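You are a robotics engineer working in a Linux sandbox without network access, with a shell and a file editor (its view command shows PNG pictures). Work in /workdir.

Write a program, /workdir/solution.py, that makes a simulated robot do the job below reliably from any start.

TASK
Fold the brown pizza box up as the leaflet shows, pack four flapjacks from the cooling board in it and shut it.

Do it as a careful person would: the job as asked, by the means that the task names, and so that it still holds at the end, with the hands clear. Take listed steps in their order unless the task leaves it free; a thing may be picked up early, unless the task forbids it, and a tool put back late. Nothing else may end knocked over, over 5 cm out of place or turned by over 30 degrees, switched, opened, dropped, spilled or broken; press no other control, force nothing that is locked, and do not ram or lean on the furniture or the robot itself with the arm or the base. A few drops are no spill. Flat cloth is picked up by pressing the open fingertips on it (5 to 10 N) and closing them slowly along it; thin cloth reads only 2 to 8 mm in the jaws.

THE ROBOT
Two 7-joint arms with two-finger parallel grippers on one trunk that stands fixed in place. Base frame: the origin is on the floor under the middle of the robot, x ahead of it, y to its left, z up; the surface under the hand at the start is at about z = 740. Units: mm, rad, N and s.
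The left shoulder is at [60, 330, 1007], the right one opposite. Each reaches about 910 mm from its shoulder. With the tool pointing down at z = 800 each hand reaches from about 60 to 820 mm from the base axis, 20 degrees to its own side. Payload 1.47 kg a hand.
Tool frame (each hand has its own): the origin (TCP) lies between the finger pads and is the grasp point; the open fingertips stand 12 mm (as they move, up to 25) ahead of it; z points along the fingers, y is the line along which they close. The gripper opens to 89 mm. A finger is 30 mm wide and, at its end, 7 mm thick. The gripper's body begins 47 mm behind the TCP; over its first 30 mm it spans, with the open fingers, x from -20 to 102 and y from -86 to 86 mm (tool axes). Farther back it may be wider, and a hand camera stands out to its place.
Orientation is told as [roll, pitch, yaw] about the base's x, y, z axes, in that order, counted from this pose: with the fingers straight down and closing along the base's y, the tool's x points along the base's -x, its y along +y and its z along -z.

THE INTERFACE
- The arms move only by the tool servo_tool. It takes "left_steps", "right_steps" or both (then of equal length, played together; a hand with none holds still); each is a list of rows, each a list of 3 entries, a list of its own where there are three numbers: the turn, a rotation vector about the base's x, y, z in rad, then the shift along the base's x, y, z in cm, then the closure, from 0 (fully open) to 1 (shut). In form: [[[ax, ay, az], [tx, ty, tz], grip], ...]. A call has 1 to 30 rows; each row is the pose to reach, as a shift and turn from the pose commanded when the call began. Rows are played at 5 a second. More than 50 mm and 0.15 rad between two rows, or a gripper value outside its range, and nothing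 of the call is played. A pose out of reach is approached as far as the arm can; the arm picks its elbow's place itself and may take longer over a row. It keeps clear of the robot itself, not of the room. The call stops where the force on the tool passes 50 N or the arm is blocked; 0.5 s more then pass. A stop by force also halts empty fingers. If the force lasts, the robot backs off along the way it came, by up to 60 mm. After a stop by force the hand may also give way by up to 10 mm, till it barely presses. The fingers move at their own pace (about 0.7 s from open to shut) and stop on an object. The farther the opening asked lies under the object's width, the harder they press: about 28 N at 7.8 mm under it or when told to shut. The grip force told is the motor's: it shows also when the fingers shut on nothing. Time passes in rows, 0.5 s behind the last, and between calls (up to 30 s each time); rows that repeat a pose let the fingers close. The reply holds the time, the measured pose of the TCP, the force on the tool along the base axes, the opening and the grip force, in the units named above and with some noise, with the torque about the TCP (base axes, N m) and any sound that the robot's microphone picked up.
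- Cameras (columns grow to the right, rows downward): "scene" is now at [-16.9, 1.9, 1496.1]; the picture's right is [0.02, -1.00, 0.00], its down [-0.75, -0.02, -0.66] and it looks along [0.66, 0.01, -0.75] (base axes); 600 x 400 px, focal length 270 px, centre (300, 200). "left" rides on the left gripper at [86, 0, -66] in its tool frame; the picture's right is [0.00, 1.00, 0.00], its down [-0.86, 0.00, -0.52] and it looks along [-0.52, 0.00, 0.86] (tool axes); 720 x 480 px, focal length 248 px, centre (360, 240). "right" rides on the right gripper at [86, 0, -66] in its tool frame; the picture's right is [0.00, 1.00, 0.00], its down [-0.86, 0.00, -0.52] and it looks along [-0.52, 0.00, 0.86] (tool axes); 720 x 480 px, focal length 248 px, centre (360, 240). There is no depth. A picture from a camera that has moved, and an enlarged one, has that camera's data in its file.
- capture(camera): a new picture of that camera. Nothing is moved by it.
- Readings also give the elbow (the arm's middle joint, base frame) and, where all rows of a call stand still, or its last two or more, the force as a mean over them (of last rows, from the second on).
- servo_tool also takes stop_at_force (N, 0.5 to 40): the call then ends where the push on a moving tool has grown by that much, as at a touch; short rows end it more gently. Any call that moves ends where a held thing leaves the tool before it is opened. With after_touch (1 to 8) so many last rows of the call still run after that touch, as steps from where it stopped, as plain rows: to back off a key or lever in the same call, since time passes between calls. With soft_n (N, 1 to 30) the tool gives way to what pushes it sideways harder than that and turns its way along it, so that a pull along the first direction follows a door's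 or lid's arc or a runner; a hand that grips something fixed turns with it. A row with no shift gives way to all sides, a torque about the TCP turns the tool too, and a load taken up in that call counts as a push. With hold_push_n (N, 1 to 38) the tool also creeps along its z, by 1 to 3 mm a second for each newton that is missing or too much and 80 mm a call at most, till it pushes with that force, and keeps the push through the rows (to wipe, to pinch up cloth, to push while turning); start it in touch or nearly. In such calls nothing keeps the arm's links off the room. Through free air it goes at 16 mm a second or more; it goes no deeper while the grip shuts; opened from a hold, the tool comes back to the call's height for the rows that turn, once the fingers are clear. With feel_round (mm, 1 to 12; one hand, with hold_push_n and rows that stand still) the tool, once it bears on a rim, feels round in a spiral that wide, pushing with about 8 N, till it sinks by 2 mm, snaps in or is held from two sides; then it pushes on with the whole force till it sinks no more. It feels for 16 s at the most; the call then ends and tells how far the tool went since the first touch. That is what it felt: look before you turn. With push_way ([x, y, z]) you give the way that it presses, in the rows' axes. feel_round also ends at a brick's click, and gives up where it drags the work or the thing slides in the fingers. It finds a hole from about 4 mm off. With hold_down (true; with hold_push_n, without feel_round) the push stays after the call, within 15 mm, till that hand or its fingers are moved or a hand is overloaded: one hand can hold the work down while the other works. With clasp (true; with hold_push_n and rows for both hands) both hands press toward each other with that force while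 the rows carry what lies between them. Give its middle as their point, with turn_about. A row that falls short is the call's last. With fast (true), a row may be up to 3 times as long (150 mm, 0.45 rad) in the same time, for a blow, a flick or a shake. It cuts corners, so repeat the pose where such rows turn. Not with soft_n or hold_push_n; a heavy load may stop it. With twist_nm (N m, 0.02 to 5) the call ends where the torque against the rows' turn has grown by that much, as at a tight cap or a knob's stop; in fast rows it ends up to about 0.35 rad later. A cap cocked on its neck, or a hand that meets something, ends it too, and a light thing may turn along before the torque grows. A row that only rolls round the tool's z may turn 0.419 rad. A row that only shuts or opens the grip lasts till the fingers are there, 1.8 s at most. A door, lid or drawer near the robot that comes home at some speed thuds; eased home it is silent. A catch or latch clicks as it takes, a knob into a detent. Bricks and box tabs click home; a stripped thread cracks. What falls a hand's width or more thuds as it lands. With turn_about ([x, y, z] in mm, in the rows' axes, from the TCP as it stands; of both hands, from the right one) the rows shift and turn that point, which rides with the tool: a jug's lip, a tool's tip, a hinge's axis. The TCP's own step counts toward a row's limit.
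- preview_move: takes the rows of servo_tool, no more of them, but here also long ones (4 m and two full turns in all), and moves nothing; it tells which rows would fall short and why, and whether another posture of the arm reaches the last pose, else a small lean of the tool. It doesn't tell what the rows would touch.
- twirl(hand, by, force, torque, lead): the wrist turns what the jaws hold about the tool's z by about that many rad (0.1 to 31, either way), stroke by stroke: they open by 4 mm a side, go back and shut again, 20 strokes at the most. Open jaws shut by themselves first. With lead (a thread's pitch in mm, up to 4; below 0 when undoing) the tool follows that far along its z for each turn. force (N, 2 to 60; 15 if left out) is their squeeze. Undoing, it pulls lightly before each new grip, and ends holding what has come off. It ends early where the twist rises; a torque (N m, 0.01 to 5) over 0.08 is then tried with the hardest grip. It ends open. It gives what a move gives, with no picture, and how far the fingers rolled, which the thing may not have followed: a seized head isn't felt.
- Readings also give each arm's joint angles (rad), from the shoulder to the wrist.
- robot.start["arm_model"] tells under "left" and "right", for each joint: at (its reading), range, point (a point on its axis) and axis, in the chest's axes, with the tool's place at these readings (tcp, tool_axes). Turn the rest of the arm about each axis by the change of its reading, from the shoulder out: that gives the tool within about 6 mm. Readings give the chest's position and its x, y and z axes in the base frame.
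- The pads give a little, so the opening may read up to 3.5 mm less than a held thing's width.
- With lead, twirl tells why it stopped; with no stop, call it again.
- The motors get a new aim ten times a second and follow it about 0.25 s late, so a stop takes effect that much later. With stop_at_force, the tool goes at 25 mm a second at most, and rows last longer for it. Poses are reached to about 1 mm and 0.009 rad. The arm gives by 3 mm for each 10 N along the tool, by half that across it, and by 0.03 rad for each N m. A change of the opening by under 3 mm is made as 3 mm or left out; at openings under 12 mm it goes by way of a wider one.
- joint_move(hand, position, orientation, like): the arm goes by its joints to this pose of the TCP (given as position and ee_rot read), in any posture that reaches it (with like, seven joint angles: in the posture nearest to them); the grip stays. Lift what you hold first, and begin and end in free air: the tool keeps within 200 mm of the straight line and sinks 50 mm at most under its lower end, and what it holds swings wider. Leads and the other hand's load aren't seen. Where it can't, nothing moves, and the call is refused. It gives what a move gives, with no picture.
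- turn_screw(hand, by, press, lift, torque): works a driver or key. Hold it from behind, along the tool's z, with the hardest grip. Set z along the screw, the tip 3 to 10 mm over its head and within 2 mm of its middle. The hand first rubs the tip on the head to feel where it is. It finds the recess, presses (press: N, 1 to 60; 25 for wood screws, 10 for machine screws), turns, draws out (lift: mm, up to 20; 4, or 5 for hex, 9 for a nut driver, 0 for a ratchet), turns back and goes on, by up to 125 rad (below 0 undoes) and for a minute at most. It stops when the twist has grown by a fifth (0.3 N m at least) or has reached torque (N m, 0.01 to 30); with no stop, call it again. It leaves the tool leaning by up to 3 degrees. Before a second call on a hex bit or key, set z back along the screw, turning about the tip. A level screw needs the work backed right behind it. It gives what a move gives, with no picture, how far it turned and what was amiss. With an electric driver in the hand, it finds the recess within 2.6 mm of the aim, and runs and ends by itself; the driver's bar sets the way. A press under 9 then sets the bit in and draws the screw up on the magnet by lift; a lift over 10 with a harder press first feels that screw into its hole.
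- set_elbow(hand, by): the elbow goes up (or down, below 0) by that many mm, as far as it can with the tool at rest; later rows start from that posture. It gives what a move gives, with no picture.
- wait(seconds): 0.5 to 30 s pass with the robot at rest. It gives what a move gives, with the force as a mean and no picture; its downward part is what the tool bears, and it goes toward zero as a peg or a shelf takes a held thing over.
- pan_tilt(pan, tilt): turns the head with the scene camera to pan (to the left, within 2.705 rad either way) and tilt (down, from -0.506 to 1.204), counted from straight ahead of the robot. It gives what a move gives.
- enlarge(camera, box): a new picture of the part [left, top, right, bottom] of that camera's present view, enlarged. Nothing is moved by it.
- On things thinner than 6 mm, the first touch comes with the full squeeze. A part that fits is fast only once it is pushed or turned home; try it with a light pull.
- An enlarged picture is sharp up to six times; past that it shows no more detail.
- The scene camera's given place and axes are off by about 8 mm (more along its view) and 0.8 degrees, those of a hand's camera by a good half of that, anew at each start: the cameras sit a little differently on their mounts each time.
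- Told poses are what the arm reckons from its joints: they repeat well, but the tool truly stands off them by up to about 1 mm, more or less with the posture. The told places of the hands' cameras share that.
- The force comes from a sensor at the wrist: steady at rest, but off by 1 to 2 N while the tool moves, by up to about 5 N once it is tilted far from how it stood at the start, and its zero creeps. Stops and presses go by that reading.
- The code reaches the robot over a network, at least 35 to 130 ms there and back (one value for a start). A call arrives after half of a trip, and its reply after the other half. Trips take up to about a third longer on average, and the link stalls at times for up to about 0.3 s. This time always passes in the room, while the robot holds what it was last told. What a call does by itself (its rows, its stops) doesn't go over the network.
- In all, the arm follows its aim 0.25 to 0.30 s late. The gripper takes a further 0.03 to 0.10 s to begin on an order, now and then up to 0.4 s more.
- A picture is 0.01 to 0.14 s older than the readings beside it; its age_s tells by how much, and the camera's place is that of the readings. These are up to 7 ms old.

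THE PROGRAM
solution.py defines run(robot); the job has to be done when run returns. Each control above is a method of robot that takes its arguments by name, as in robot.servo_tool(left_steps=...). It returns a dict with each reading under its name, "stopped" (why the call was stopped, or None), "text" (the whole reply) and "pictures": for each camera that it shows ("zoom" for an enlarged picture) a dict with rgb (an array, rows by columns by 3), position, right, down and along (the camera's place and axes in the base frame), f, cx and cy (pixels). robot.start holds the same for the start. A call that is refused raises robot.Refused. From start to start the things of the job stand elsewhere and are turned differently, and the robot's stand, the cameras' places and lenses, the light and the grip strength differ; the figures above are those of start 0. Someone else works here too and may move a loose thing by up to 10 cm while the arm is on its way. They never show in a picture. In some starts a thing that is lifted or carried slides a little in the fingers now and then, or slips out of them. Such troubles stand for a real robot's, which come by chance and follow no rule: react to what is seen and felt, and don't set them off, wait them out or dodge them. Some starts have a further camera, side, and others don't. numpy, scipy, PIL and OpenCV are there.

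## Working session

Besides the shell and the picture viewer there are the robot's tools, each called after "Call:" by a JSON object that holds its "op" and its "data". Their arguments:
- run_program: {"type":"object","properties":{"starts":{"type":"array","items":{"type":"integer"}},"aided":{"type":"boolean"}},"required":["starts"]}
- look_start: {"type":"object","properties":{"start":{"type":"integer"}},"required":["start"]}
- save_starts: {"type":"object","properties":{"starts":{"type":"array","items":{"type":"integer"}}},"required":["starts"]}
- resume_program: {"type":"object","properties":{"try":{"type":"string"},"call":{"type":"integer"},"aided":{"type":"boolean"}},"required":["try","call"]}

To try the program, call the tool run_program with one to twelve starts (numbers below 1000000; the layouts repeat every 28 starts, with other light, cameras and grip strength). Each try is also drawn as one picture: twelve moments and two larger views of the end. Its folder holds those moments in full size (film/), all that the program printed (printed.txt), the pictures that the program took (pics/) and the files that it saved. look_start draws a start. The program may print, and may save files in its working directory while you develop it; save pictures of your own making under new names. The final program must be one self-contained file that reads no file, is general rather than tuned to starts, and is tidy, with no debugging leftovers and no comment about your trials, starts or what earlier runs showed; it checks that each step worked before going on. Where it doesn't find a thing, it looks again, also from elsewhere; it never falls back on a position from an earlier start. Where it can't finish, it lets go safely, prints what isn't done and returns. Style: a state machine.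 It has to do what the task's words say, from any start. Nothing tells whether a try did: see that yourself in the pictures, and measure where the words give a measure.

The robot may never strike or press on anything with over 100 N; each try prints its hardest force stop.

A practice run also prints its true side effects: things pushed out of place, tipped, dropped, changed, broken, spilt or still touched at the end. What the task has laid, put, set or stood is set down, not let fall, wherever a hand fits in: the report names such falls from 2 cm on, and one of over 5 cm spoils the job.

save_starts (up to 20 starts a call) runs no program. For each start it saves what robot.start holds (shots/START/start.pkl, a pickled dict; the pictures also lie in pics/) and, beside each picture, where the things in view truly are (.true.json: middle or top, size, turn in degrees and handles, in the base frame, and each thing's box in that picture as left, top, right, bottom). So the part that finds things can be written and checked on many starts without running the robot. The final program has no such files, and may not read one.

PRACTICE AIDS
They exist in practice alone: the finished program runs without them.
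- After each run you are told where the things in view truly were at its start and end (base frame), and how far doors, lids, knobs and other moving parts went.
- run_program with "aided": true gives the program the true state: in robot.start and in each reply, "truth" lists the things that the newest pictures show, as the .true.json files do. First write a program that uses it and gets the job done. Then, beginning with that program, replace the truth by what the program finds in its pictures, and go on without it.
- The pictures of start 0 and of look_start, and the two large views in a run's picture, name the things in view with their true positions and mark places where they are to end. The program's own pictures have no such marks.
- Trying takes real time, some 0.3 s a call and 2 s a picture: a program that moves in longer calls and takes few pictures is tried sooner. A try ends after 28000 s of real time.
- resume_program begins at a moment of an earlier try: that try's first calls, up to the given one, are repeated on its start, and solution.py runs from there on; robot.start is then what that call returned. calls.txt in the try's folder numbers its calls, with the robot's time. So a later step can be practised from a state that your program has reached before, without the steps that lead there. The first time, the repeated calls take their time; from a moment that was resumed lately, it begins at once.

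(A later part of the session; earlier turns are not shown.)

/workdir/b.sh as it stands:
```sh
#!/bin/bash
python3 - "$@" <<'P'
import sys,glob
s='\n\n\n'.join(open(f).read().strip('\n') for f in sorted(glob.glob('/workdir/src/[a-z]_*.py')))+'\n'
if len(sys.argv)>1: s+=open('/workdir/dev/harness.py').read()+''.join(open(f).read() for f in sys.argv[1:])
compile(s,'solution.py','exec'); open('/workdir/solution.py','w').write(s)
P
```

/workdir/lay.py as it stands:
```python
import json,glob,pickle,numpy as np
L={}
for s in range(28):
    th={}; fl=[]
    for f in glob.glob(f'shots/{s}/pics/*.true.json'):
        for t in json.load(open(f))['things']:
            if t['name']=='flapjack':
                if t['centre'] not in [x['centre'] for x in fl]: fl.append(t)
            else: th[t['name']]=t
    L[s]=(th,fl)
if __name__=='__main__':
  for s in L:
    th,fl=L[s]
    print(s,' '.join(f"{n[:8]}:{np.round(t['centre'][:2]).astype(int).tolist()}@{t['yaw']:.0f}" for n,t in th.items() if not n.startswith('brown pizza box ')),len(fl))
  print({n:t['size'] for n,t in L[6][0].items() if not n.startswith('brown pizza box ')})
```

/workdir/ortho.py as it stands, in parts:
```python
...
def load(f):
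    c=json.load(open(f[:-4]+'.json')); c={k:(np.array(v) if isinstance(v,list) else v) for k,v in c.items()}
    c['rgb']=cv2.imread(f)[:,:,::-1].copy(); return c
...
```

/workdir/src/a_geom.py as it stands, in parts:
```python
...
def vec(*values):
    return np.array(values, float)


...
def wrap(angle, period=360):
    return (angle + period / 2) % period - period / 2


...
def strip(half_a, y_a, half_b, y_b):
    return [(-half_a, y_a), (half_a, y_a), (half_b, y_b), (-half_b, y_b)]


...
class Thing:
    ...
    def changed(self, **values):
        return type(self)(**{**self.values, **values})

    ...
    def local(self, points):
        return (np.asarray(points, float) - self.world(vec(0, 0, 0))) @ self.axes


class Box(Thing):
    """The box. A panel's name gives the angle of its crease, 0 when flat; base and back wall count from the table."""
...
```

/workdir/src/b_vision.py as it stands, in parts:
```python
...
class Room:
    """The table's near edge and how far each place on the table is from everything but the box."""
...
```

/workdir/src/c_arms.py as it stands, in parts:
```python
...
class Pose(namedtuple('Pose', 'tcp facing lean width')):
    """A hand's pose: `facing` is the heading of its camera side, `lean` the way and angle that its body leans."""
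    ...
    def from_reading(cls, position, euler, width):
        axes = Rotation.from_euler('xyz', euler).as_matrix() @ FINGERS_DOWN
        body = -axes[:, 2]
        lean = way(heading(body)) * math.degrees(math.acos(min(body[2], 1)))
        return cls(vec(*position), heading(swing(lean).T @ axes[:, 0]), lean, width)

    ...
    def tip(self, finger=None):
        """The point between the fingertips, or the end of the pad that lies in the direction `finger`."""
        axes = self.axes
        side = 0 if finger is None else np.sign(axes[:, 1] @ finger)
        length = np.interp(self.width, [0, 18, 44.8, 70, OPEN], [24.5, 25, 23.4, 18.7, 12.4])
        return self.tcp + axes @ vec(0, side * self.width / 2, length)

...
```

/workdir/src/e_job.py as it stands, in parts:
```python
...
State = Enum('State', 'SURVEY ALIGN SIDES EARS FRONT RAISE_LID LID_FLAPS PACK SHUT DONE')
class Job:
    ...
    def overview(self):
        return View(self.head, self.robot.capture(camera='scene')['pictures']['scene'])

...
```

```bash
cd /workdir; sed -n 519,521p dev/steps.py; sed -n 594,704p dev/steps.py; for i in 14 19 20 21 22; do echo "--- e$i"; cat dev/e$i.py; done; cat last.sh lg.sh mont.py
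```

```text
def lidpt(a, phi, r, n=0):
    a, t = rad(a), rad(a + phi)
    return V(76.5 + 48.1 * math.cos(a) + r * math.cos(t) + n * math.sin(t), 1.5 + 48.1 * math.sin(a) + r * math.sin(t) - n * math.cos(t))
def flatten(b, O, out, cam, K, peak=178, lean=8, w=88.8):
    f, n = frame(b, O, out, cam)
    def arc(th, r, lam=3, w=w):
        t = rad(th); return f(r * math.cos(t) + 1.5 * math.sin(t), 1.5 + r * math.sin(t) - 1.5 * math.cos(t), lam, w)
    b.go(right=[f(42, 70, lean), f(40, 19, lean)])
    b.go(right=[f(28, 22, lean), f(15, 27, lean), arc(90, 29, 5, 88.8)], v=10)
    if w < 88: b.go(right=[arc(90, 29, 5, x) for x in np.linspace(88, w, 6)], v=10)
    b.go(right=[arc(t, np.interp(t, [120, 165], [29, 27])) for t in np.linspace(105, peak, 6)] + [(None,)] * 25, v=8); sh(b, 'over', 'right'); fine(b, 'right', K)
    b.go(right=[arc(peak - 20, 28), arc(95, 32), arc(70, 35), f(40, 75, 3, w)], v=15); fine(b, 'right', K)
def close_lid(b, a0):
    B, RB = b.B, b.RB
    R = RB @ tool(180); p = tip(B(0, -73, 30), R)
    b.go(left=[(p + V(0, 0, 80), R, gw(36)), (p,)], w=0.14); b.go(left=[(None, None, 1)] * 4); sh(b, 'hold', 'left'); look(b)
    def g(a, phi, lam, r=120, n=8):
        R1 = b.RB @ tool(180, 90, lam); P = lidpt(a, phi, r, n); return tip(b.B(0, *P), R1), R1, 1
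    b.go(right=[(b.B(0, 300, 200), b.RB @ tool(180, 90, 30), 1), g(35, 0, 60, 200, 20), g(20, 0, 65, 170, 20), g(22, 0, 65, 125, 15)], w=0.14)
    b.go(right=[g(a, 0, 55, 125) for a in (35, 50, 70, 90)] + [g(90, a, 55 - a / 2) for a in (15, 27)] + [(None,)] * 5, v=20); sh(b, 'up', 'right'); print(b.extra()); look(b)
    R = RB @ tool(180, -90, 20)
    b.go(left=[(None, None, gw(24))] * 3 + [(p + V(0, 0, 35),), (tip(B(0, -100, 65), R), R, 1), (tip(B(0, -88, 35), R),)], v=20); look(b)
    b.go(right=[g(90, a, 55 - a / 2, r) for a, r in ((40, 116), (55, 112))] + [(None,)], v=12); sh(b, 55, 'right'); print(b.extra()); look(b)
    return g
def jacks(b):
    r = b.r.capture(camera='left')
    return [t for t in r['truth'] if t['name'] == 'flapjack']
def pack(b, t, x, y):
    c = V(*t['centre']); az = t['yaw'] % 180 - 180
    az = az if az < -20 else az + 180
    R = tool(az)
    b.go(left=[(c + V(0, 0, 120), R, gw(58))], w=0.14); b.go(left=[(c + V(0, 0, 17), R, gw(58))], v=20)
    for w in (48, 44, 41, 38, 35):
        b.go(left=[(None, None, gw(w))] * 2); print(w, b.last['left_width'], b.last['left_grip_force'], b.F('left'))
        if b.last['left_grip_force'] > 2: break
    b.carry = True
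    b.go(left=[(c + V(0, 0, 110),)] + [(None,)] * 3, v=20); print('up', b.last['left_width'], b.last['left_grip_force'], b.F('left'), b.extra())
    R = b.RB @ tool(-90)
    b.go(left=[(b.B(x, y, 120), R)], w=0.1)
    b.go(left=[(b.B(x, y, 3 + 9 + 17 + 1), R), (None,)], v=15); print('down', b.last['left_width'], b.last['left_grip_force'], b.F('left'), b.extra())
    b.carry = False
    b.go(left=[(None, None, gw(48))] * 2 + [(b.B(x, y, 120),)], v=20); print(b.extra())
def pack(b, t, x, y, under):
    c = V(*t['centre']); az = t['yaw'] % 180
    R = tool(az)
    b.go(left=[(c + V(0, 0, 120), R, gw(58))], w=0.14); b.go(left=[(c + V(0, 0, 17), R, gw(58))], v=20)
    for w in (50, 45, 42 - under):
        b.go(left=[(None, None, gw(w))] * 2); print(w, b.last['left_width'], b.last['left_grip_force'], b.F('left'))
    b.carry = True
    b.go(left=[(c + V(0, 0, 110),)] + [(None,)] * 3, v=20); print('up', b.last['left_width'], b.last['left_grip_force'], b.F('left'), b.extra())
    R = b.RB @ tool(-90)
    b.go(left=[(b.B(x, y, 120), R)], w=0.1)
    b.go(left=[(b.B(x, y, 3 + 9 + 17 + 1), R), (None,), (None,)], v=15); print('down', b.last['left_width'], b.last['left_grip_force'], b.F('left'), b.extra())
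    b.carry = False
    b.go(left=[(None, None, gw(48))] * 2 + [(b.B(x, y, 120),)], v=20); print(b.extra())
def straddle(b, P, lam, w=88.8):
    R = b.RB @ tool(180, 90, lam); sd = np.sign(tool(180, 90, lam)[1, 1])
    return fing(b.B(0, *P), R, w, sd), R, gw(w)
def lam_for(phi, P=(79.5, 38)):
    L = np.arange(0, 80, 0.25); t = np.radians(L); n = V(math.cos(rad(phi)), math.sin(rad(phi)))
    d = np.minimum(*[(P[0] - k * np.cos(t) - 76.5) * n[0] + (P[1] + k * np.sin(t) - 49.6) * n[1] for k in (88.8, 95.8)])
    return L[np.argmin(abs(d - 1.5))]
def flap_pt(phi, psi, r, n=1.5):
    a, t = rad(phi), rad(phi + psi)
    return V(76.5 - 143.1 * math.sin(a) - r * math.sin(t) + n * math.cos(t), 49.6 + 143.1 * math.cos(a) + r * math.cos(t) + n * math.sin(t))
def guide(b, P, lam=55):
    R = b.RB @ tool(180, -90, lam)
    return tip(b.B(0, P[0] - 7 * math.cos(rad(lam)), P[1] - 7 * math.sin(rad(lam))), R), R, 1
def crack_lid(b):
    B, RB = b.B, b.RB
    R = RB @ tool(180); p = tip(B(0, -73, 30), R)
    b.go(left=[(p + V(0, 0, 80), R, gw(36)), (p,)], w=0.14); b.go(left=[(None, None, 1)] * 4); sh(b, 'hold', 'left'); look(b)
    def g(a, phi, lam, r=120, n=8):
        R1 = b.RB @ tool(180, 90, lam); P = lidpt(a, phi, r, n); return tip(b.B(0, *P), R1), R1, 1
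    b.go(right=[(b.B(0, 300, 200), b.RB @ tool(180, 90, 30), 1), g(35, 0, 60, 200, 20), g(20, 0, 65, 170, 20), g(22, 0, 65, 125, 15)], w=0.14)
    b.go(right=[g(a, 0, 55, 125) for a in (35, 50, 70, 90)] + [g(90, a, 55) for a in (15, 27)] + [(None,)] * 10, v=20); sh(b, 'up', 'right'); print(b.extra()); look(b)
    b.go(right=[g(90, 5, 55), g(65, 5, 55), g(40, 0, 60, 125, 20)], v=25); look(b)
    b.go(left=[(None, None, gw(24))] * 3 + [(p + V(0, 0, 50),)], v=20); look(b)
def shut(b):
    b.go(left=[guide(b, (-110, 90)), guide(b, (-90, 42)), guide(b, (-79, 42))], w=0.14, v=25); look(b)
    b.go(right=[straddle(b, (230, 45), 65)], w=0.14); look(b)
    b.go(right=[straddle(b, (79.5, 38), 65), (None,)], v=15); sh(b, 'in', 'right'); look(b)
    b.go(right=[straddle(b, (79.5, 38), l) for l in np.linspace(60, lam_for(68), 8)] + [(None,)], v=15); sh(b, 68, 'right'); look(b)
    b.go(left=[guide(b, (-105, 50)), guide(b, flap_pt(68, 65, 33, 14))], v=15); look(b)
    b.go(left=[guide(b, flap_pt(68, p, 33)) for p in (70, 80, 90, 100, 108)] + [(None,)], v=6); sh(b, 'flap', 'left'); look(b)
    for phi, psi, r in ((73, 103, 26), (79, 99, 15)):
        b.go(left=[guide(b, flap_pt(phi, psi, r))] * 2, right=[straddle(b, (79.5, 38), lam_for(phi))] * 2, v=5, w=0.04); sh(b, phi, 'left'); look(b)
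    b.go(left=[guide(b, (-95, 66)), guide(b, (-90, 42)), guide(b, (-80, 42))], v=15); look(b)
    for phi in (85, 90, 93):
        b.go(right=[straddle(b, (79.5, 38), lam_for(phi))] * 2, w=0.04); sh(b, phi, 'right'); print(b.extra()); look(b)
    b.go(right=[(None,)] * 20); 
    b.go(right=[(b.cmd['right'][0] + b.RB @ V(0, 10, 10),), (b.cmd['right'][0] + b.RB @ V(0, 30, 100),)], v=10); look(b)
    b.last = b.r.wait(seconds=10); look(b)
def step6(b, centre, yaw):
    R = tool(180); q = V(0, -73, 30)
    b.go(left=[(tip(b.B(0, -73, 90), b.RB @ R), b.RB @ R, gw(45)), (tip(b.B(*q), b.RB @ R),)])
    b.go(left=[(None, None, 1)] * 4); sh(b, 'pinch', 'left')
    R1 = rz(yaw); B = lambda *p: V(*centre, 740) + R1 @ V(*p); O = V(0, -78, 0)
    def L(t): return tip(B(*(O + rx(t) @ (q - O))), R1 @ rx(t) @ R), R1 @ rx(t) @ R
    def g(a, phi, lam, r=120, n=8, x=0):
        Rr = R1 @ tool(180, 90, lam); P = lidpt(a, phi, r, n); return tip(B(x, *P), Rr), Rr, 1
    b.go(left=[L(0)], v=25, w=0.08)
    b.go(left=[L(12)], right=[g(20, 0, 40, 250, 0)], v=25, w=0.1); look(b, 110)
    b.go(right=[g(8, 0, 55, 200, 0), g(8, 0, 55, 160, 0)], v=20); look(b, 110)
    b.go(left=[L(0)], right=[g(20, 0, 55, 160, 6)], v=10, w=0.05); look(b, 110)
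    b.go(right=[g(a, 0, 55, r) for a, r in ((35, 150), (50, 135), (70, 125), (90, 120))] + [g(90, 6, 55)], v=25); sh(b, 'up', 'right'); look(b, 110)
    b.go(right=[g(70, 0, 55), g(50, 0, 55), g(30, 0, 55, 150), g(35, 0, 40, 220)], v=35); look(b, 110)
    def top(a, r, lam=30):
        Rr = R1 @ tool(180, 90, lam); P = lidpt(a, 0, r, -6); return tip(B(0, *P), Rr), Rr, 1
    b.go(right=[top(65, 220), top(60, 165), top(45, 165), top(30, 165), top(15, 150), top(1, 135)] + [(None,)] * 25, v=30); sh(b, 'flat', 'right'); look(b, 110)
    b.go(right=[top(20, 150), top(40, 165), top(60, 165)], v=30); look(b, 110)
    b.go(right=[top(30, 165), top(15, 150), top(0, 135)], v=30); look(b, 110)
    b.go(left=[(None, None, gw(45))] * 3); look(b, 110)
    b.go(left=[(b.cmd['left'][0] + R1 @ V(0, 20, 140),)], v=15); look(b, 110)
--- e14
def run(robot):
    b = begin(robot)
    b.cmd['left'][2] = 1
    release(b, 'right', 70); look(b)
    R = b.RB @ tool(90, 0, 40)
    b.go(right=[(tip(b.B(70, 20, 100), R), R, 1), (tip(b.B(70, -73, 85), R), R, 1), (tip(b.B(66, -73, 63), R), R, 1)]); look(b)
    for n in (8, 16, 24, 32):
        b.go(right=[(None,)] * 6, hold_push_n=n, hold_down=True, push_way=[0, 0, -1]); sh(b, n, 'right'); print(b.extra()); look(b)
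    b.go(left=[(None, None, gw(14))] * 3); sh(b, 'loose', 'right'); print(b.extra()); look(b)
    b.go(left=[(None, None, gw(30))] * 3); sh(b, 'open', 'right'); print(b.extra()); look(b)
    release(b, 'right', 50); look(b)
    release(b, 'left', 70); look(b)
--- e19
def run(robot):
    b = begin(robot)
    b.cmd['right'][2] = 1; b.cmd['left'][2] = 1
    B, RB = b.B, b.RB
    R = tool(-90, 90, 45); O = V(0, 76.5, 1.5); q = V(75.5, 190, 18)
    def f(a, w, back=0):
        Q = rx(a); R1 = RB @ Q @ R; return tip(B(*(O + Q @ (q - O))), R1) - R1[:, 2] * back, R1, gw(w)
    for a in range(10, 63, 6):
        b.go(right=[f(a, 0)], v=15, w=0.08); sh(b, a, 'right'); print(b.last['left_elbow'], b.last['right_elbow'], b.last['right_joint angles'], b.last['left_position'], b.extra())
    look(b)
    b.go(right=[(None,)] * 15)
    b.go(right=[f(a, 0) for a in (50, 35)] + [f(35, 30)] * 3 + [f(35, 30, 70)], v=20, w=0.1); look(b)
    release(b, 'left', 70); look(b)
    g = close_lid(b, 22)
    R = b.RB @ tool(180, -90, 55)
    b.go(left=[(tip(b.B(0, -100, 70), R), R, 1)], w=0.14); look(b)
--- e20
def run(robot):
    b = begin(robot)
    b.go(left=[(V(640, 135, 1000), tool(90), 0)])
    T = sorted(jacks(b), key=lambda t: t['centre'][0]); print(T)
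    for t, (x, y), u in zip(T, ((31, 30), (-31, 30), (31, -26), (-31, -26)), (0.5, 1.5, 3, 6)):
        pack(b, t, x, y, u); look(b)
    print(jacks(b))
--- e21
def run(robot):
    b = begin(robot)
    crack_lid(b)
    shut(b)
--- e22
def run(robot):
    b = begin(robot)
    b.go(left=[(b.B(0, -73, 130), b.RB @ tool(180), gw(45))], right=[(b.B(0, 250, 200), b.RB @ tool(180, 90, 20), 1)], w=0.14); look(b)
    step6(b, (520, -80), 180)
#!/bin/bash
ls -d /workdir/runs/* | tail -${1:-1} | head -1
#!/bin/bash
d=${1:-$(/workdir/last.sh)}
sed -E "s/[a-z ]+=-?0(, | )//g; s/right /R/g; s/left /L/g" $d/log.txt | grep -v "stops so far" | cut -c1-220
import sys,glob
from PIL import Image, ImageDraw
# usage: mont.py out cols scale files...
out,cols,sc=sys.argv[1],int(sys.argv[2]),float(sys.argv[3]); fs=sys.argv[4:]
ims=[Image.open(f).convert('RGB') for f in fs]
w=int(max(i.width for i in ims)*sc); h=int(max(i.height for i in ims)*sc)
W=Image.new('RGB',(w*cols,h*((len(ims)+cols-1)//cols)))
for k,(im,f) in enumerate(zip(ims,fs)):
    im=im.resize((w,h),Image.LANCZOS); ImageDraw.Draw(im).text((3,3),f.split('/')[-1][:-4],fill=(255,255,0))
    W.paste(im,(w*(k%cols),h*(k//cols)))
W.save(out)
```

```bash
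cd /workdir; d=$(./last.sh); echo $d; ls $d; head -40 $d/calls.txt | cut -c1-200; cat $d/log.txt | head -20; python3 lay.py 2>/dev/null | head -40; nproc; free -g
```

```text
/workdir/runs/060_start8
calls.txt
film
film.png
log.txt
meta.json
pics
printed.txt
solution.py
1 5.1 s joint_move
2 10.2 s joint_move
3 11.4 s pan_tilt
4 11.5 s capture
5 12.1 s enlarge
6 14.5 s servo_tool
7 14.6 s capture
8 17.7 s servo_tool
9 17.8 s capture
10 20.8 s servo_tool
11 20.9 s capture
12 25.6 s servo_tool
13 29.6 s servo_tool
14 29.7 s capture
15 32.8 s servo_tool
16 32.9 s capture
17 36.8 s servo_tool
18 36.8 s capture
19 41.5 s servo_tool
20 44.1 s servo_tool
21 44.2 s capture
22 45.4 s servo_tool
23 45.5 s capture
#19 t=42  box (568 -77 141.4) err (0.7 -1.3 -0.6) tilt 0
[(286, 296), (338, 330), (276, 280), (243, 243), (227, 227), (299, 302), (255, 254), (248, 250)] 307.5
[-1.3 -0.7 -0.2 -8.9 -0.2  0.1 -0.3] [ 0.  -0.1 -0.5 -3.1 -0.6 -4.5  1.2] [ 0.5  0.9 -0.7  7.4  4.   3.2  1.3]
Pose(tcp=array([ 369.8,  470.4, 1050.1]), facing=44.89655190815188, lean=array([-0.1,  0.1,  0. ]), width=88.9)
Pose(tcp=array([ 369.8, -469.7, 1050. ]), facing=-45.010914283678055, lean=array([0.2, 0.1, 0. ]), width=88.9)
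0 brown pi:[599, -243]@6 4
1 brown pi:[607, -231]@143 4
2 brown pi:[482, -66]@-179 4
3 brown pi:[539, -63]@169 4
4 brown pi:[646, -124]@140 4
5 brown pi:[623, -276]@158 cooling :[733, 172]@-32 4
6 brown pi:[524, -147]@-168 4
7 brown pi:[474, -252]@-137 cooling :[649, 120]@153 4
8 brown pi:[567, -76]@142 cooling :[614, 220]@-132 4
9 brown pi:[573, 17]@-173 4
10 brown pi:[537, -81]@156 cooling :[551, 291]@-44 4
11 brown pi:[484, -180]@-138 4
12 brown pi:[549, -170]@101 cooling :[568, 268]@178 4
13 brown pi:[634, -69]@115 cooling :[552, 284]@-21 4
14 brown pi:[593, -144]@-169 cooling :[522, 226]@-31 4
15 brown pi:[583, -182]@177 cooling :[639, 174]@120 4
16 brown pi:[630, -126]@159 4
17 brown pi:[653, -151]@6 4
18 brown pi:[620, 19]@176 cooling :[696, 330]@-120 4
19 brown pi:[648, -78]@-168 cooling :[685, 194]@-94 4
20 brown pi:[647, -210]@131 4
21 brown pi:[637, -43]@139 4
22 brown pi:[529, -339]@158 cooling :[609, 116]@-115 4
23 brown pi:[522, -46]@158 cooling :[570, 226]@99 4
24 brown pi:[541, -69]@168 4
25 brown pi:[577, -100]@159 cooling :[607, 282]@81 4
26 brown pi:[531, -179]@-139 cooling :[486, 197]@41 4
27 brown pi:[561, -110]@154 cooling :[477, 307]@-18 4
{'brown pizza box': [163.0, 153.0, 3.0]}
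2
               total        used        free      shared  buff/cache   available
Mem:               3           0           3           0           0           3
Swap:              0           0           0
```

```bash
cd /workdir; cat > dev/harness.py <<'E'

# ================= dev harness
import builtins, pickle, json, base64, traceback, time, zlib
np.set_printoptions(precision=1, suppress=True, linewidth=200)
_LOG = open('log.txt', 'w'); _TR = open('trace.txt', 'w')
def print(*a): builtins.print(*a, file=_LOG, flush=True); builtins.print(*a, file=_TR, flush=True)
def short(n): return n.replace('brown pizza box', '').strip().replace('right', 'near').replace('left', 'far').replace('lid wing', 'wing').replace('lid flap', 'flap') or 'box'
class Spy:
    def __init__(s, robot, n=0):
        s.r = robot; s.start = robot.start; s.n = n; s.Refused = robot.Refused; s.t = robot.start.get('time_s', 0); s.parts = {}; s.jacks = []; s.fresh = {}; s.meta = []
    def __getattr__(s, name):
        f = getattr(s.r, name)
        def call(**kw):
            r = f(**kw); s.n += 1; s.t = r.get('time_s', s.t)
            j = s.__dict__.get('job')
            where = [x.name for x in traceback.extract_stack()[:-1] if x.name not in ('go', 'play', 'call', 'run', 'logged', '<listcomp>', '<module>')][-3:]
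            if r.get('truth') is not None and r.get('pictures'):
                s.fresh = {short(t['name']): t for t in r['truth'] if t['name'] != 'flapjack'}; s.parts.update(s.fresh)
                s.jacks = [t for t in r['truth'] if t['name'] == 'flapjack']
            if r.get('pictures') and name in ('capture', 'enlarge'):
                s.meta.append(dict(n=s.n, cam=kw['camera'], kind=list(r['pictures'])[0], truth=r.get('truth'), box=dict(j.box.values), state=str(getattr(j, 'state', '')), where=where,
                                   mounts={k: c.mount.tolist() for k, c in (('scene', j.head), ('left', j.left.camera), ('right', j.right.camera))}))
                json.dump(s.meta, open('meta.json', 'w'), default=float)
            elif 'left_position' in r:
                out = [f'  {s.n} t={s.t:.0f}', '/'.join(where)]
                for h in ('left', 'right'):
                    p = Pose.from_reading(*[r[f'{h}_{k}'] for k in ('position', 'ee_rot', 'width')])
                    out += [h[0].upper() + ('*' if f'{h}_steps' in kw else ' '), j.box.local(p.tip()), 'w%.1f' % p.width, 'F', vec(*r[h + '_force']) @ j.box.axes]
                builtins.print(*out, file=_TR, flush=True)
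            x = ' | '.join(l for l in r['text'].split('\n') if l.startswith(('heard', 'stopped')) or 'out of reach' in l or 'click' in l or 'thud' in l)
            if x and 'changed by' not in x: print('   !', s.n, '/'.join(where), x[:230])
            return r
        return call
    def vs(s, box, tag=''):
        t = s.fresh.get('box'); out = [f'#{s.n} t={s.t:.0f}', tag, '(%.0f %.0f %.1f)' % (box['x'], box['y'], box['yaw'] % 360)]
        if t: out.append('err (%.1f %.1f %.1f) tilt %s' % (box['x'] - t['centre'][0], box['y'] - t['centre'][1], wrap(box['yaw'] - t['yaw']), t['tilt']))
        out += ['%s %.0f/%.0f' % (''.join(w[0] for w in k.split()[:-1]) + k.split()[-1], box[k], v['now']) for k, v in s.fresh.items() if 'now' in v and (abs(v['now'] - box[k]) > 2.5)]
        print(*out)
SNAPS = {}
def snapshot(job, spy, tag):
    d = dict(n=spy.n, box=job.box.values, cams=[dict(c.__dict__) for c in (job.head, job.left.camera, job.right.camera)],
             room=job.room and dict(edge=job.room.edge, distance=np.round(job.room.distance).astype(np.int16)), aims=[tuple(h.aim) for h in job.arms.hands],
             extra={k: v for k, v in job.__dict__.items() if isinstance(v, (int, float, str, Counter))})
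    SNAPS[tag] = (spy.n, base64.b64encode(zlib.compress(pickle.dumps(d))).decode())
    json.dump(SNAPS, open('snaps.json', 'w'))
def restore(job, spy, blob):
    d = pickle.loads(zlib.decompress(base64.b64decode(blob)))
    spy.n = d['n']; job.box = Box(**d['box']); job.__dict__.update(d['extra'])
    for c, v in zip((job.head, job.left.camera, job.right.camera), d['cams']): c.__dict__.update(v)
    job.room = Room.__new__(Room); job.room.edge = d['room']['edge']; job.room.distance = d['room']['distance'].astype(np.float32)
    for h, a in zip(job.arms.hands, d['aims']): h.aim = Pose(*a)
def watch(job, spy, *names):
    for name in names:
        def logged(*a, _f=getattr(job, name), _n=name, **k):
            try: return _f(*a, **k)
            finally: spy.vs(job.box, traceback.extract_stack()[-2].name + ':' + _n)
        setattr(job, name, logged)
SNAP = None
E
cat > dev/r2.py <<'E'
def run(robot):
    spy = Spy(robot); job = spy.job = Job(spy)
    def measure(views, *names):
        job.box = job.box.changed(**{n: t['now'] for n, t in spy.fresh.items() if 'now' in t and (n in names or 'ear' in n)})
    job.measure = measure
    watch(job, spy, 'locate', 'survey')
    steps = {State.SURVEY: job.survey, State.ALIGN: job.align, State.SIDES: job.fold_sides, State.EARS: job.fold_ears, State.FRONT: job.fold_front}
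    state = State.SURVEY
    if SNAP: restore(job, spy, SNAP[1]); state = State[SNAP[0]]
    try:
        while state in steps:
            job.state = state.name; print('==', state.name, spy.n, 't=%.0f' % spy.t)
            state = steps[state]()
            spy.r.wait(seconds=0.5); spy.n += 1
            snapshot(job, spy, state.name)
    except Exception:
        print(traceback.format_exc()[-700:])
    job.overview(); spy.vs(job.box, 'end')
    print({k: v['now'] for k, v in spy.parts.items() if 'now' in v})
E
cat > res.sh <<'E'
#!/bin/bash
# res.sh TRY TAG devfiles... : build with the snapshot; prints the call to resume at
t=$1; tag=$2; shift 2
python3 - $t $tag <<'P'
import json,sys
n,b=json.load(open(f'/workdir/runs/{sys.argv[1]}/snaps.json'))[sys.argv[2]]
open('/tmp/snap.py','w').write(f"SNAP = ({sys.argv[2].split(':')[0]!r}, {b!r})\n"); print('resume',sys.argv[1],'call',n)
P
/workdir/b.sh "$@" /tmp/snap.py
E
chmod +x res.sh; ./b.sh dev/r2.py; python3 -c "import solution"
```

```text
(no output)
```

Call:
{"op": "run_program", "data": {"starts": [8,0,2,19], "aided": true}}

```text
start 8: the program ran to its end; ended at 58 s after 33 calls; force stops 0; side effects: none; picture: runs/061_start8/film.png
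truly, at the start (base frame, mm): brown pizza box middle [567.0, -76.0, 741.0], turned 142.0 degrees; flapjack middle [707.0, 151.0, 759.0], turned -134.0 degrees; brown pizza box inside top [566.0, -78.0, 743.0], turned 142.0 degrees; flapjack middle [594.0, 255.0, 759.0], turned -136.0 degrees; flapjack middle [634.0, 185.0, 759.0], turned -126.0 degrees; flapjack middle [521.0, 289.0, 759.0], turned -130.0 degrees; cooling board middle [614.0, 220.0, 745.0], turned -132.0 degrees; brown pizza box right front ear middle [545.0, 69.0, 741.0], turned to -0.0 degrees (shut 90.0, open 0.0); brown pizza box right back ear middle [422.0, -92.0, 741.0], turned to 0.0 degrees (shut 90.0, open 0.0); brown pizza box right lid wing middle [370.0, -176.0, 741.0], turned to 0.0 degrees (shut 90.0, open 0.0); brown pizza box lid middle [447.0, -232.0, 741.0], turned to 0.0 degrees (shut 90.0, open 0.0); brown pizza box back wall middle [505.0, -156.0, 741.0], turned to -0.0 degrees (shut 90.0, open 0.0); brown pizza box right side middle [483.0, -12.0, 741.0], turned to -0.0 degrees (shut 90.0, open 0.0); brown pizza box lid flap middle [391.0, -304.0, 741.0], turned to 0.0 degrees (shut 90.0, open 0.0); brown pizza box inner wall middle [661.0, 47.0, 741.0], turned to 0.0 degrees (shut 90.0, open 0.0); brown pizza box wall top middle [645.0, 25.0, 741.0], turned to -0.0 degrees (shut 90.0, open 0.0)
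truly, at the end (base frame, mm): brown pizza box middle [519.0, -81.0, 742.0], turned 168.0 degrees; flapjack middle [707.0, 151.0, 759.0], turned -134.0 degrees; brown pizza box inside top [519.0, -83.0, 743.0], turned 168.0 degrees; flapjack middle [594.0, 255.0, 759.0], turned -136.0 degrees; flapjack middle [634.0, 185.0, 759.0], turned -126.0 degrees; flapjack middle [521.0, 289.0, 759.0], turned -130.0 degrees; brown pizza box left lid wing middle [573.0, -296.0, 742.0], turned to 0.0 degrees (shut 90.0, open 0.0); brown pizza box inner wall middle [550.0, 71.0, 742.0], turned to 0.0 degrees (shut 90.0, open 0.0); brown pizza box wall top middle [545.0, 44.0, 742.0], turned to -0.0 degrees (shut 90.0, open 0.0); brown pizza box front wall middle [539.0, 18.0, 742.0], turned to 0.0 degrees (shut 90.0, open 0.0); brown pizza box right front ear middle [436.0, 40.0, 742.0], turned to 0.0 degrees (shut 90.0, open 0.0); brown pizza box lid middle [480.0, -274.0, 741.0], turned to 0.0 degrees (shut 90.0, open 0.0); brown pizza box lid flap middle [462.0, -363.0, 742.0], turned to 0.0 degrees (shut 90.0, open 0.0); brown pizza box left back ear middle [602.0, -201.0, 742.0], turned to 0.0 degrees (shut 90.0, open 0.0); brown pizza box left front ear middle [643.0, -2.0, 742.0], turned to 0.0 degrees (shut 90.0, open 0.0); brown pizza box right side middle [415.0, -60.0, 742.0], turned to 0.0 degrees (shut 90.0, open 0.0)
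truly, parts that move: brown pizza box right front ear turns from 90 (shut) to 0 (open) degrees: -0 at the start, -0 to -0 on the way, 0 at the end; brown pizza box right back ear turns from 90 (shut) to 0 (open) degrees: 0 at the start, 0 to 0 on the way, 0 at the end; brown pizza box right lid wing turns from 90 (shut) to 0 (open) degrees: 0 at the start, 0 to 0 on the way, 0 at the end; brown pizza box lid turns from 90 (shut) to 0 (open) degrees: 0 at the start, 0 to 0 on the way, 0 at the end; brown pizza box back wall turns from 90 (shut) to 0 (open) degrees: -0 at the start, -0 to -0 on the way, -0 at the end; brown pizza box right side turns from 90 (shut) to 0 (open) degrees: -0 at the start, -0 to -0 on the way, 0 at the end; brown pizza box lid flap turns from 90 (shut) to 0 (open) degrees: 0 at the start, 0 to 0 on the way, 0 at the end; brown pizza box inner wall turns from 90 (shut) to 0 (open) degrees: 0 at the start, 0 to 0.1 on the way, 0 at the end

start 0: the program ran to its end; ended at 63 s after 33 calls; force stops 0; side effects: none; picture: runs/061_start0/film.png
truly, at the start (base frame, mm): brown pizza box middle [599.0, -243.0, 741.0], turned 6.0 degrees; flapjack middle [563.0, 287.0, 759.0], turned -95.0 degrees; brown pizza box inside top [598.0, -241.0, 743.0], turned 6.0 degrees; flapjack middle [717.0, 285.0, 759.0], turned -92.0 degrees; flapjack middle [485.0, 264.0, 759.0], turned -88.0 degrees; flapjack middle [639.0, 262.0, 759.0], turned -85.0 degrees; brown pizza box left back ear middle [483.0, -155.0, 741.0], turned to 0.0 degrees (shut 90.0, open 0.0); brown pizza box left lid wing middle [482.0, -55.0, 741.0], turned to 0.0 degrees (shut 90.0, open 0.0); brown pizza box left side middle [493.0, -255.0, 741.0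], turned to -0.0 degrees (shut 90.0, open 0.0); brown pizza box back wall middle [588.0, -143.0, 741.0], turned to -0.0 degrees (shut 90.0, open 0.0); brown pizza box lid middle [577.0, -48.0, 741.0], turned to 0.0 degrees (shut 90.0, open 0.0); brown pizza box left front ear middle [505.0, -356.0, 741.0], turned to -0.0 degrees (shut 90.0, open 0.0); brown pizza box lid flap middle [567.0, 42.0, 741.0], turned to 0.0 degrees (shut 90.0, open 0.0); brown pizza box right back ear middle [692.0, -132.0, 741.0], turned to 0.0 degrees (shut 90.0, open 0.0); brown pizza box front wall middle [610.0, -343.0, 741.0], turned to -0.0 degrees (shut 90.0, open 0.0); brown pizza box right lid wing middle [672.0, -35.0, 741.0], turned to 0.0 degrees (shut 90.0, open 0.0)
truly, at the end (base frame, mm): brown pizza box middle [558.0, -261.0, 742.0], turned 36.0 degrees; flapjack middle [563.0, 287.0, 759.0], turned -95.0 degrees; brown pizza box inside top [557.0, -259.0, 743.0], turned 36.0 degrees; flapjack middle [717.0, 285.0, 759.0], turned -92.0 degrees; flapjack middle [485.0, 264.0, 759.0], turned -88.0 degrees; flapjack middle [639.0, 262.0, 759.0], turned -85.0 degrees; brown pizza box left lid wing middle [364.0, -155.0, 742.0], turned to 0.1 degrees (shut 90.0, open 0.0); brown pizza box left side middle [472.0, -323.0, 742.0], turned to 0.0 degrees (shut 90.0, open 0.0); brown pizza box lid middle [443.0, -102.0, 741.0], turned to 0.0 degrees (shut 90.0, open 0.0); brown pizza box left front ear middle [532.0, -406.0, 742.0], turned to 0.1 degrees (shut 90.0, open 0.0); brown pizza box left back ear middle [414.0, -241.0, 742.0], turned to 0.1 degrees (shut 90.0, open 0.0); brown pizza box lid flap middle [390.0, -28.0, 742.0], turned to 0.0 degrees (shut 90.0, open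 0.0); brown pizza box back wall middle [499.0, -179.0, 741.0], turned to -0.0 degrees (shut 90.0, open 0.0); brown pizza box front wall middle [617.0, -342.0, 742.0], turned to 0.0 degrees (shut 90.0, open 0.0); brown pizza box wall top middle [633.0, -365.0, 742.0], turned to 0.0 degrees (shut 90.0, open 0.0); brown pizza box inner wall middle [649.0, -387.0, 742.0], turned to 0.0 degrees (shut 90.0, open 0.0)
truly, parts that move: brown pizza box left back ear turns from 90 (shut) to 0 (open) degrees: 0 at the start, 0 to 0.1 on the way, 0.1 at the end; brown pizza box left lid wing turns from 90 (shut) to 0 (open) degrees: 0 at the start, 0 to 0.1 on the way, 0.1 at the end; brown pizza box left side turns from 90 (shut) to 0 (open) degrees: -0 at the start, -0 to -0 on the way, 0 at the end; brown pizza box back wall turns from 90 (shut) to 0 (open) degrees: -0 at the start, -0 to -0 on the way, -0 at the end; brown pizza box lid turns from 90 (shut) to 0 (open) degrees: 0 at the start, 0 to 0 on the way, 0 at the end; brown pizza box left front ear turns from 90 (shut) to 0 (open) degrees: -0 at the start, -0 to 0.1 on the way, 0.1 at the end; brown pizza box lid flap turns from 90 (shut) to 0 (open) degrees: 0 at the start, 0 to 0 on the way, 0 at the end; brown pizza box right back ear turns from 90 (shut) to 0 (open) degrees: 0 at the start, 0 to 0 on the way, 0 at the end

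start 2: the program ran to its end; ended at 274 s after 143 calls; force stops 0; side effects: none; picture: runs/061_start2/film.png
truly, at the start (base frame, mm): brown pizza box middle [482.0, -66.0, 741.0], turned -179.0 degrees; flapjack middle [516.0, 267.0, 759.0], turned 104.0 degrees; brown pizza box inside top [482.0, -67.0, 743.0], turned -179.0 degrees; flapjack middle [596.0, 254.0, 759.0], turned 94.0 degrees; flapjack middle [443.0, 232.0, 759.0], turned 97.0 degrees; flapjack middle [669.0, 289.0, 759.0], turned 101.0 degrees; brown pizza box back wall middle [483.0, -166.0, 741.0], turned to -0.0 degrees (shut 90.0, open 0.0); brown pizza box right side middle [376.0, -67.0, 741.0], turned to -0.0 degrees (shut 90.0, open 0.0); brown pizza box right back ear middle [377.0, -167.0, 741.0], turned to 0.0 degrees (shut 90.0, open 0.0); brown pizza box front wall middle [481.0, 35.0, 741.0], turned to -0.0 degrees (shut 90.0, open 0.0); brown pizza box left side middle [587.0, -65.0, 741.0], turned to -0.0 degrees (shut 90.0, open 0.0); brown pizza box left back ear middle [588.0, -165.0, 741.0], turned to 0.0 degrees (shut 90.0, open 0.0); brown pizza box right front ear middle [375.0, 36.0, 741.0], turned to -0.0 degrees (shut 90.0, open 0.0); brown pizza box lid middle [484.0, -262.0, 741.0], turned to 0.0 degrees (shut 90.0, open 0.0); brown pizza box wall top middle [481.0, 63.0, 741.0], turned to -0.0 degrees (shut 90.0, open 0.0); brown pizza box right lid wing middle [388.0, -266.0, 741.0], turned to 0.0 degrees (shut 90.0, open 0.0)
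truly, at the end (base frame, mm): brown pizza box middle [518.0, -74.0, 742.0], turned -178.0 degrees; flapjack middle [516.0, 267.0, 759.0], turned 104.0 degrees; brown pizza box inside top [518.0, -75.0, 743.0], turned -178.0 degrees; flapjack middle [596.0, 254.0, 759.0], turned 94.0 degrees; flapjack middle [443.0, 232.0, 759.0], turned 97.0 degrees; flapjack middle [669.0, 289.0, 759.0], turned 101.0 degrees; brown pizza box wall top middle [516.0, 0.0, 790.0], turned to 87.4 degrees (shut 90.0, open 0.0); brown pizza box inner wall middle [516.0, -4.0, 766.0], turned to 91.7 degrees (shut 90.0, open 0.0); brown pizza box front wall middle [516.0, 3.0, 766.0], turned to 89.4 degrees (shut 90.0, open 0.0); brown pizza box right front ear middle [463.0, -2.0, 766.0], turned to 89.6 degrees (shut 90.0, open 0.0); brown pizza box left front ear middle [568.0, 1.0, 766.0], turned to 89.6 degrees (shut 90.0, open 0.0); brown pizza box right back ear middle [465.0, -149.0, 766.0], turned to 88.6 degrees (shut 90.0, open 0.0); brown pizza box left back ear middle [575.0, -146.0, 766.0], turned to 88.8 degrees (shut 90.0, open 0.0); brown pizza box right side middle [436.0, -76.0, 766.0], turned to 89.1 degrees (shut 90.0, open 0.0); brown pizza box left side middle [600.0, -71.0, 766.0], turned to 89.1 degrees (shut 90.0, open 0.0); brown pizza box back wall middle [521.0, -174.0, 742.0], turned to -0.0 degrees (shut 90.0, open 0.0)
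truly, parts that move: brown pizza box back wall turns from 90 (shut) to 0 (open) degrees: -0 at the start, -1 to -0 on the way, -0 at the end; brown pizza box right side turns from 90 (shut) to 0 (open) degrees: -0 at the start, -0 to 146.7 on the way, 89.1 at the end; brown pizza box right back ear turns from 90 (shut) to 0 (open) degrees: 0 at the start, -27.9 to 160.3 on the way, 88.6 at the end; brown pizza box front wall turns from 90 (shut) to 0 (open) degrees: -0 at the start, -0 to 92.1 on the way, 89.4 at the end; brown pizza box left side turns from 90 (shut) to 0 (open) degrees: -0 at the start, -0 to 147.6 on the way, 89.1 at the end; brown pizza box left back ear turns from 90 (shut) to 0 (open) degrees: 0 at the start, -31.4 to 159.9 on the way, 88.8 at the end; brown pizza box right front ear turns from 90 (shut) to 0 (open) degrees: -0 at the start, -27.9 to 142.3 on the way, 89.6 at the end; brown pizza box lid turns from 90 (shut) to 0 (open) degrees: 0 at the start, 0 to 0 on the way, -0 at the end

start 19: the program ran to its end; ended at 281 s after 155 calls; force stops 0; side effects: bake box front is still touched; bake box inner is still touched; picture: runs/061_start19/film.png
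truly, at the start (base frame, mm): brown pizza box middle [648.0, -78.0, 741.0], turned -168.0 degrees; flapjack middle [723.0, 179.0, 759.0], turned -88.0 degrees; brown pizza box inside top [648.0, -80.0, 743.0], turned -168.0 degrees; flapjack middle [648.0, 208.0, 759.0], turned -98.0 degrees; flapjack middle [801.0, 197.0, 759.0], turned -96.0 degrees; flapjack middle [569.0, 190.0, 759.0], turned -92.0 degrees; brown pizza box right side middle [544.0, -100.0, 741.0], turned to -0.0 degrees (shut 90.0, open 0.0); brown pizza box right back ear middle [565.0, -198.0, 741.0], turned to 0.0 degrees (shut 90.0, open 0.0); brown pizza box right front ear middle [523.0, 0.0, 741.0], turned to -0.0 degrees (shut 90.0, open 0.0); brown pizza box right lid wing middle [596.0, -293.0, 741.0], turned to 0.0 degrees (shut 90.0, open 0.0); brown pizza box back wall middle [669.0, -177.0, 741.0], turned to -0.0 degrees (shut 90.0, open 0.0); brown pizza box front wall middle [627.0, 20.0, 741.0], turned to -0.0 degrees (shut 90.0, open 0.0); brown pizza box inner wall middle [616.0, 74.0, 741.0], turned to 0.0 degrees (shut 90.0, open 0.0); cooling board middle [685.0, 194.0, 745.0], turned -94.0 degrees; brown pizza box wall top middle [621.0, 47.0, 741.0], turned to -0.0 degrees (shut 90.0, open 0.0); brown pizza box lid middle [688.0, -270.0, 741.0], turned to 0.0 degrees (shut 90.0, open 0.0)
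truly, at the end (base frame, mm): brown pizza box middle [524.0, -62.0, 789.0], turned -176.0 degrees; flapjack middle [723.0, 179.0, 759.0], turned -88.0 degrees; brown pizza box inside top [524.0, -64.0, 790.0], turned -176.0 degrees; flapjack middle [648.0, 208.0, 759.0], turned -98.0 degrees; flapjack middle [801.0, 197.0, 759.0], turned -96.0 degrees; flapjack middle [569.0, 190.0, 759.0], turned -92.0 degrees; brown pizza box wall top middle [518.0, 5.0, 852.0], turned to 74.9 degrees (shut 90.0, open 0.0); brown pizza box inner wall middle [520.0, -15.0, 836.0], turned to 54.4 degrees (shut 90.0, open 0.0); brown pizza box front wall middle [518.0, 11.0, 828.0], turned to 84.5 degrees (shut 90.0, open 0.0); brown pizza box right front ear middle [466.0, 1.0, 827.0], turned to 89.3 degrees (shut 90.0, open 0.0); brown pizza box left front ear middle [571.0, 9.0, 827.0], turned to 89.2 degrees (shut 90.0, open 0.0); brown pizza box right back ear middle [475.0, -144.0, 797.0], turned to 86.5 degrees (shut 90.0, open 0.0); brown pizza box left back ear middle [584.0, -133.0, 798.0], turned to 91.8 degrees (shut 90.0, open 0.0); brown pizza box right side middle [443.0, -73.0, 812.0], turned to 89.8 degrees (shut 90.0, open 0.0); brown pizza box left side middle [606.0, -60.0, 812.0], turned to 89.0 degrees (shut 90.0, open 0.0); brown pizza box back wall middle [531.0, -160.0, 769.0], turned to 2.0 degrees (shut 90.0, open 0.0)
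truly, parts that move: brown pizza box right side turns from 90 (shut) to 0 (open) degrees: -0 at the start, -0 to 150.6 on the way, 89.8 at the end; brown pizza box right back ear turns from 90 (shut) to 0 (open) degrees: 0 at the start, -44.4 to 158.4 on the way, 86.5 at the end; brown pizza box right front ear turns from 90 (shut) to 0 (open) degrees: -0 at the start, -44.4 to 145.4 on the way, 89.3 at the end; brown pizza box right lid wing turns from 90 (shut) to 0 (open) degrees: 0 at the start, 0 to 0 on the way, 0 at the end; brown pizza box back wall turns from 90 (shut) to 0 (open) degrees: -0 at the start, -1.5 to 2 on the way, 2 at the end; brown pizza box front wall turns from 90 (shut) to 0 (open) degrees: -0 at the start, -0 to 91.8 on the way, 84.5 at the end; brown pizza box inner wall turns from 90 (shut) to 0 (open) degrees: 0 at the start, 0 to 70.9 on the way, 54.4 at the end; brown pizza box wall top turns from 90 (shut) to 0 (open) degrees: -0 at the start, -0 to 96.1 on the way, 74.9 at the end
```

```bash
cd /workdir; for s in 8 0 2 19; do echo "=== $s"; cut -c1-260 runs/061_start$s/log.txt; done
```

```text
=== 8
== SURVEY 0 t=0
#19 t=39 run:survey (567 -77 142.0) err (-0.1 -1.3 0.0) tilt 0
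== ALIGN 20 t=39
#23 t=46 slide:locate (566 -77 142.1) err (-0.9 -1.1 0.1) tilt 0
#32 t=58 slide:locate (505 -90 180.0) err (-14.0 -9.0 12.0) tilt 0
Traceback (most recent call last):
  File "solution.py", line 1031, in run
    state = steps[state]()
  File "solution.py", line 775, in align
    self.slide([self.box] + route)
    ~~~~~~~~~~^^^^^^^^^^^^^^^^^^^^
  File "solution.py", line 808, in slide
    self.locate(*hands)
    ~~~~~~~~~~~^^^^^^^^
  File "solution.py", line 1015, in logged
    try: return _f(*a, **k)
                ~~^^^^^^^^^
  File "solution.py", line 734, in locate
    raise Trouble('the box is not where it was')
<run_path>.Trouble: the box is not where it was

#33 t=58 end (505 -90 180.0) err (-14.0 -9.0 12.0) tilt 0
{'flap': 0.0, 'far wing': 0.0, 'lid': 0.0, 'near wing': 0.0, 'far back ear': 0.0, 'back wall': -0.0, 'far side': -0.0, 'near back ear': 0.0, 'near side': 0.0, 'far front ear': 0.0, 'front wall': 0.0, 'near front ear': 0.0, 'wall top': -0.0, 'inner wall': 0.0}
=== 0
== SURVEY 0 t=0
#19 t=43 run:survey (598 -242 6.3) err (-0.7 0.8 0.3) tilt 0
== ALIGN 20 t=43
#23 t=50 slide:locate (599 -241 6.4) err (-0.3 2.1 0.4) tilt 0
#32 t=63 slide:locate (526 -240 72.2) err (-31.5 21.0 36.2) tilt 0
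Traceback (most recent call last):
  File "solution.py", line 1031, in run
    state = steps[state]()
  File "solution.py", line 775, in align
    self.slide([self.box] + route)
    ~~~~~~~~~~^^^^^^^^^^^^^^^^^^^^
  File "solution.py", line 808, in slide
    self.locate(*hands)
    ~~~~~~~~~~~^^^^^^^^
  File "solution.py", line 1015, in logged
    try: return _f(*a, **k)
                ~~^^^^^^^^^
  File "solution.py", line 734, in locate
    raise Trouble('the box is not where it was')
<run_path>.Trouble: the box is not where it was

#33 t=63 end (526 -240 72.2) err (-31.5 21.0 36.2) tilt 0
{'far front ear': 0.1, 'far side': 0.0, 'inner wall': 0.0, 'wall top': 0.0, 'front wall': 0.0, 'near front ear': -0.0, 'near side': -0.0, 'back wall': -0.0, 'far back ear': 0.1, 'near back ear': 0.0, 'lid': 0.0, 'far wing': 0.1, 'near wing': 0.0, 'flap': 0.0}
=== 2
== SURVEY 0 t=0
#19 t=39 run:survey (482 -67 179.9) err (0.2 -1.0 -1.1) tilt 0
== ALIGN 20 t=39
#23 t=45 slide:locate (482 -68 179.7) err (-0.1 -2.1 -1.3) tilt 0
#32 t=56 slide:locate (520 -88 180.0) err (0.7 -1.9 -1.0) tilt 0
== SIDES 33 t=56
#37 t=61 hold_down:locate (520 -88 179.6) err (1.4 -1.8 -1.4) tilt 0
#41 t=66 fold_sides:locate (518 -87 180.4) err (-1.9 -0.2 -0.6) tilt 0
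#55 t=97 inspect:locate (517 -89 179.0) err (-1.5 -0.8 -1.0) tilt 0 ffear -25/-14 fbear -25/-14
#60 t=102 hold_down:locate (516 -80 179.4) err (-0.8 -0.4 -0.6) tilt 0
#64 t=108 fold_sides:locate (517 -81 179.5) err (-1.4 -0.0 -0.5) tilt 0
#78 t=139 inspect:locate (518 -81 180.0) err (-1.8 -0.2 -1.0) tilt 0 nfear -25/-13 nbear -25/-13
== EARS 79 t=139
#89 t=169 inspect:locate (519 -82 179.8) err (-1.5 -1.8 -0.2) tilt 0 fside 87/82 nside 87/82 fbear 90/93 nbear 90/93
#94 t=174 hold_down:locate (518 -74 180.5) err (2.1 -1.1 -0.5) tilt 0 fside 87/82
#98 t=179 fold_ears:locate (519 -74 180.6) err (2.6 -1.1 -0.4) tilt 0 fside 87/82
#108 t=209 inspect:locate (518 -75 180.7) err (1.0 -1.5 -0.3) tilt 0 fside 87/82 nside 82/85 ffear 83/86
== FRONT 109 t=209
#111 t=214 fold_front:locate (517 -73 181.7) err (-0.1 0.2 0.7) tilt 0 fside 87/82
   ! 124 _run_code/fold_front/roll_front stopped in row 4 (left hand): the held thing left the tool; the commanded pose is now the measured one
   ! 127 _run_code/fold_front/roll_front stopped in row 4 (left hand): the held thing left the tool; the commanded pose is now the measured one
   ! 135 _run_code/fold_front/latch heard: click, click
#141 t=272 inspect:locate (516 -75 181.2) err (-1.6 -0.7 -0.8) tilt 0 wtop 90/87 nbear 93/89 fbear 93/89
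#143 t=272 end (516 -75 181.2) err (-1.6 -0.7 -0.8) tilt 0 wtop 90/87
{'flap': 0.0, 'near wing': 0.0, 'lid': 0.0, 'far wing': 0.0, 'near back ear': 88.6, 'back wall': -0.0, 'far back ear': 88.8, 'far side': 89.1, 'near side': 89.1, 'front wall': 89.4, 'far front ear': 89.6, 'wall top': 87.4, 'inner wall': 91.7, 'near front ear':
=== 19
== SURVEY 0 t=0
#19 t=38 run:survey (648 -78 192.2) err (-0.0 -0.1 0.2) tilt 0
== ALIGN 20 t=38
#23 t=43 slide:locate (649 -78 192.1) err (0.5 -0.4 0.1) tilt 0
#32 t=55 slide:locate (546 -91 186.5) err (-0.5 0.1 0.5) tilt 0
#35 t=56 slide:locate (546 -91 186.4) err (-0.3 0.2 0.4) tilt 0
#44 t=66 slide:locate (518 -91 182.6) err (-1.1 0.7 0.6) tilt 0
== SIDES 45 t=66
#49 t=71 hold_down:locate (519 -92 183.0) err (-0.1 -0.4 1.0) tilt 0
#53 t=77 fold_sides:locate (521 -94 182.6) err (1.3 -1.7 0.6) tilt 0
#67 t=108 inspect:locate (521 -95 181.1) err (3.0 -0.9 0.1) tilt 0 ffear -25/-9 fside 88/85 fbear -25/-9
#72 t=113 hold_down:locate (518 -87 182.4) err (1.8 -1.4 0.4) tilt 0
#76 t=118 fold_sides:locate (518 -88 182.4) err (1.4 -1.1 0.4) tilt 0
#90 t=150 inspect:locate (524 -88 183.6) err (1.9 -1.5 0.6) tilt 0 nfear -25/-22 nbear -25/-22
== EARS 91 t=150
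#101 t=179 inspect:locate (524 -88 183.4) err (1.6 -1.7 0.4) tilt 0 fside 85/78 nside 89/83 fbear 90/94
#106 t=184 hold_down:locate (520 -79 184.5) err (0.8 0.8 0.5) tilt 0 fside 85/78
#110 t=190 fold_ears:locate (518 -79 184.0) err (-1.0 0.6 -0.0) tilt 0 fside 85/78
#120 t=219 inspect:locate (519 -79 184.2) err (-1.3 0.7 0.2) tilt 0
== FRONT 121 t=219
#123 t=223 fold_front:locate (520 -78 184.2) err (0.1 2.4 0.2) tilt 0
#154 t=281 inspect:locate (520 -78 184.2) err (-3.9 -15.6 0.2) tilt 11 wtop 90/75 iwall 90/54 fwall 90/84 nbear 92/86
Traceback (most recent call last):
  File "solution.py", line 1031, in run
    state = steps[state]()
  File "solution.py", line 959, in fold_front
    self.inspect(self.right, (0, 70), BACK, 'front wall')
    ~~~~~~~~~~~~^^^^^^^^^^^^^^^^^^^^^^^^^^^^^^^^^^^^^^^^^
  File "solution.py", line 744, in inspect
    self.measure(self.locate(hand), *names)
                 ~~~~~~~~~~~^^^^^^
  File "solution.py", line 1015, in logged
    try: return _f(*a, **k)
                ~~^^^^^^^^^
  File "solution.py", line 734, in locate
    raise Trouble('the box is not where it was')
<run_path>.Trouble: the box is not where it was

#155 t=281 end (520 -78 184.2) err (-3.9 -15.6 0.2) tilt 11 wtop 90/75 iwall 90/54 fwall 90/84 nbear 92/86
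{'near wing': 0.0, 'lid': 0.0, 'near back ear': 86.5, 'flap': 0.2, 'back wall': 2.0, 'far wing': 0.1, 'near side': 89.8, 'far back ear': 91.8, 'far side': 89.0, 'near front ear': 89.3, 'front wall': 84.5, 'wall top': 74.9, 'inner wall': 54.4, 'far front ear': 
```

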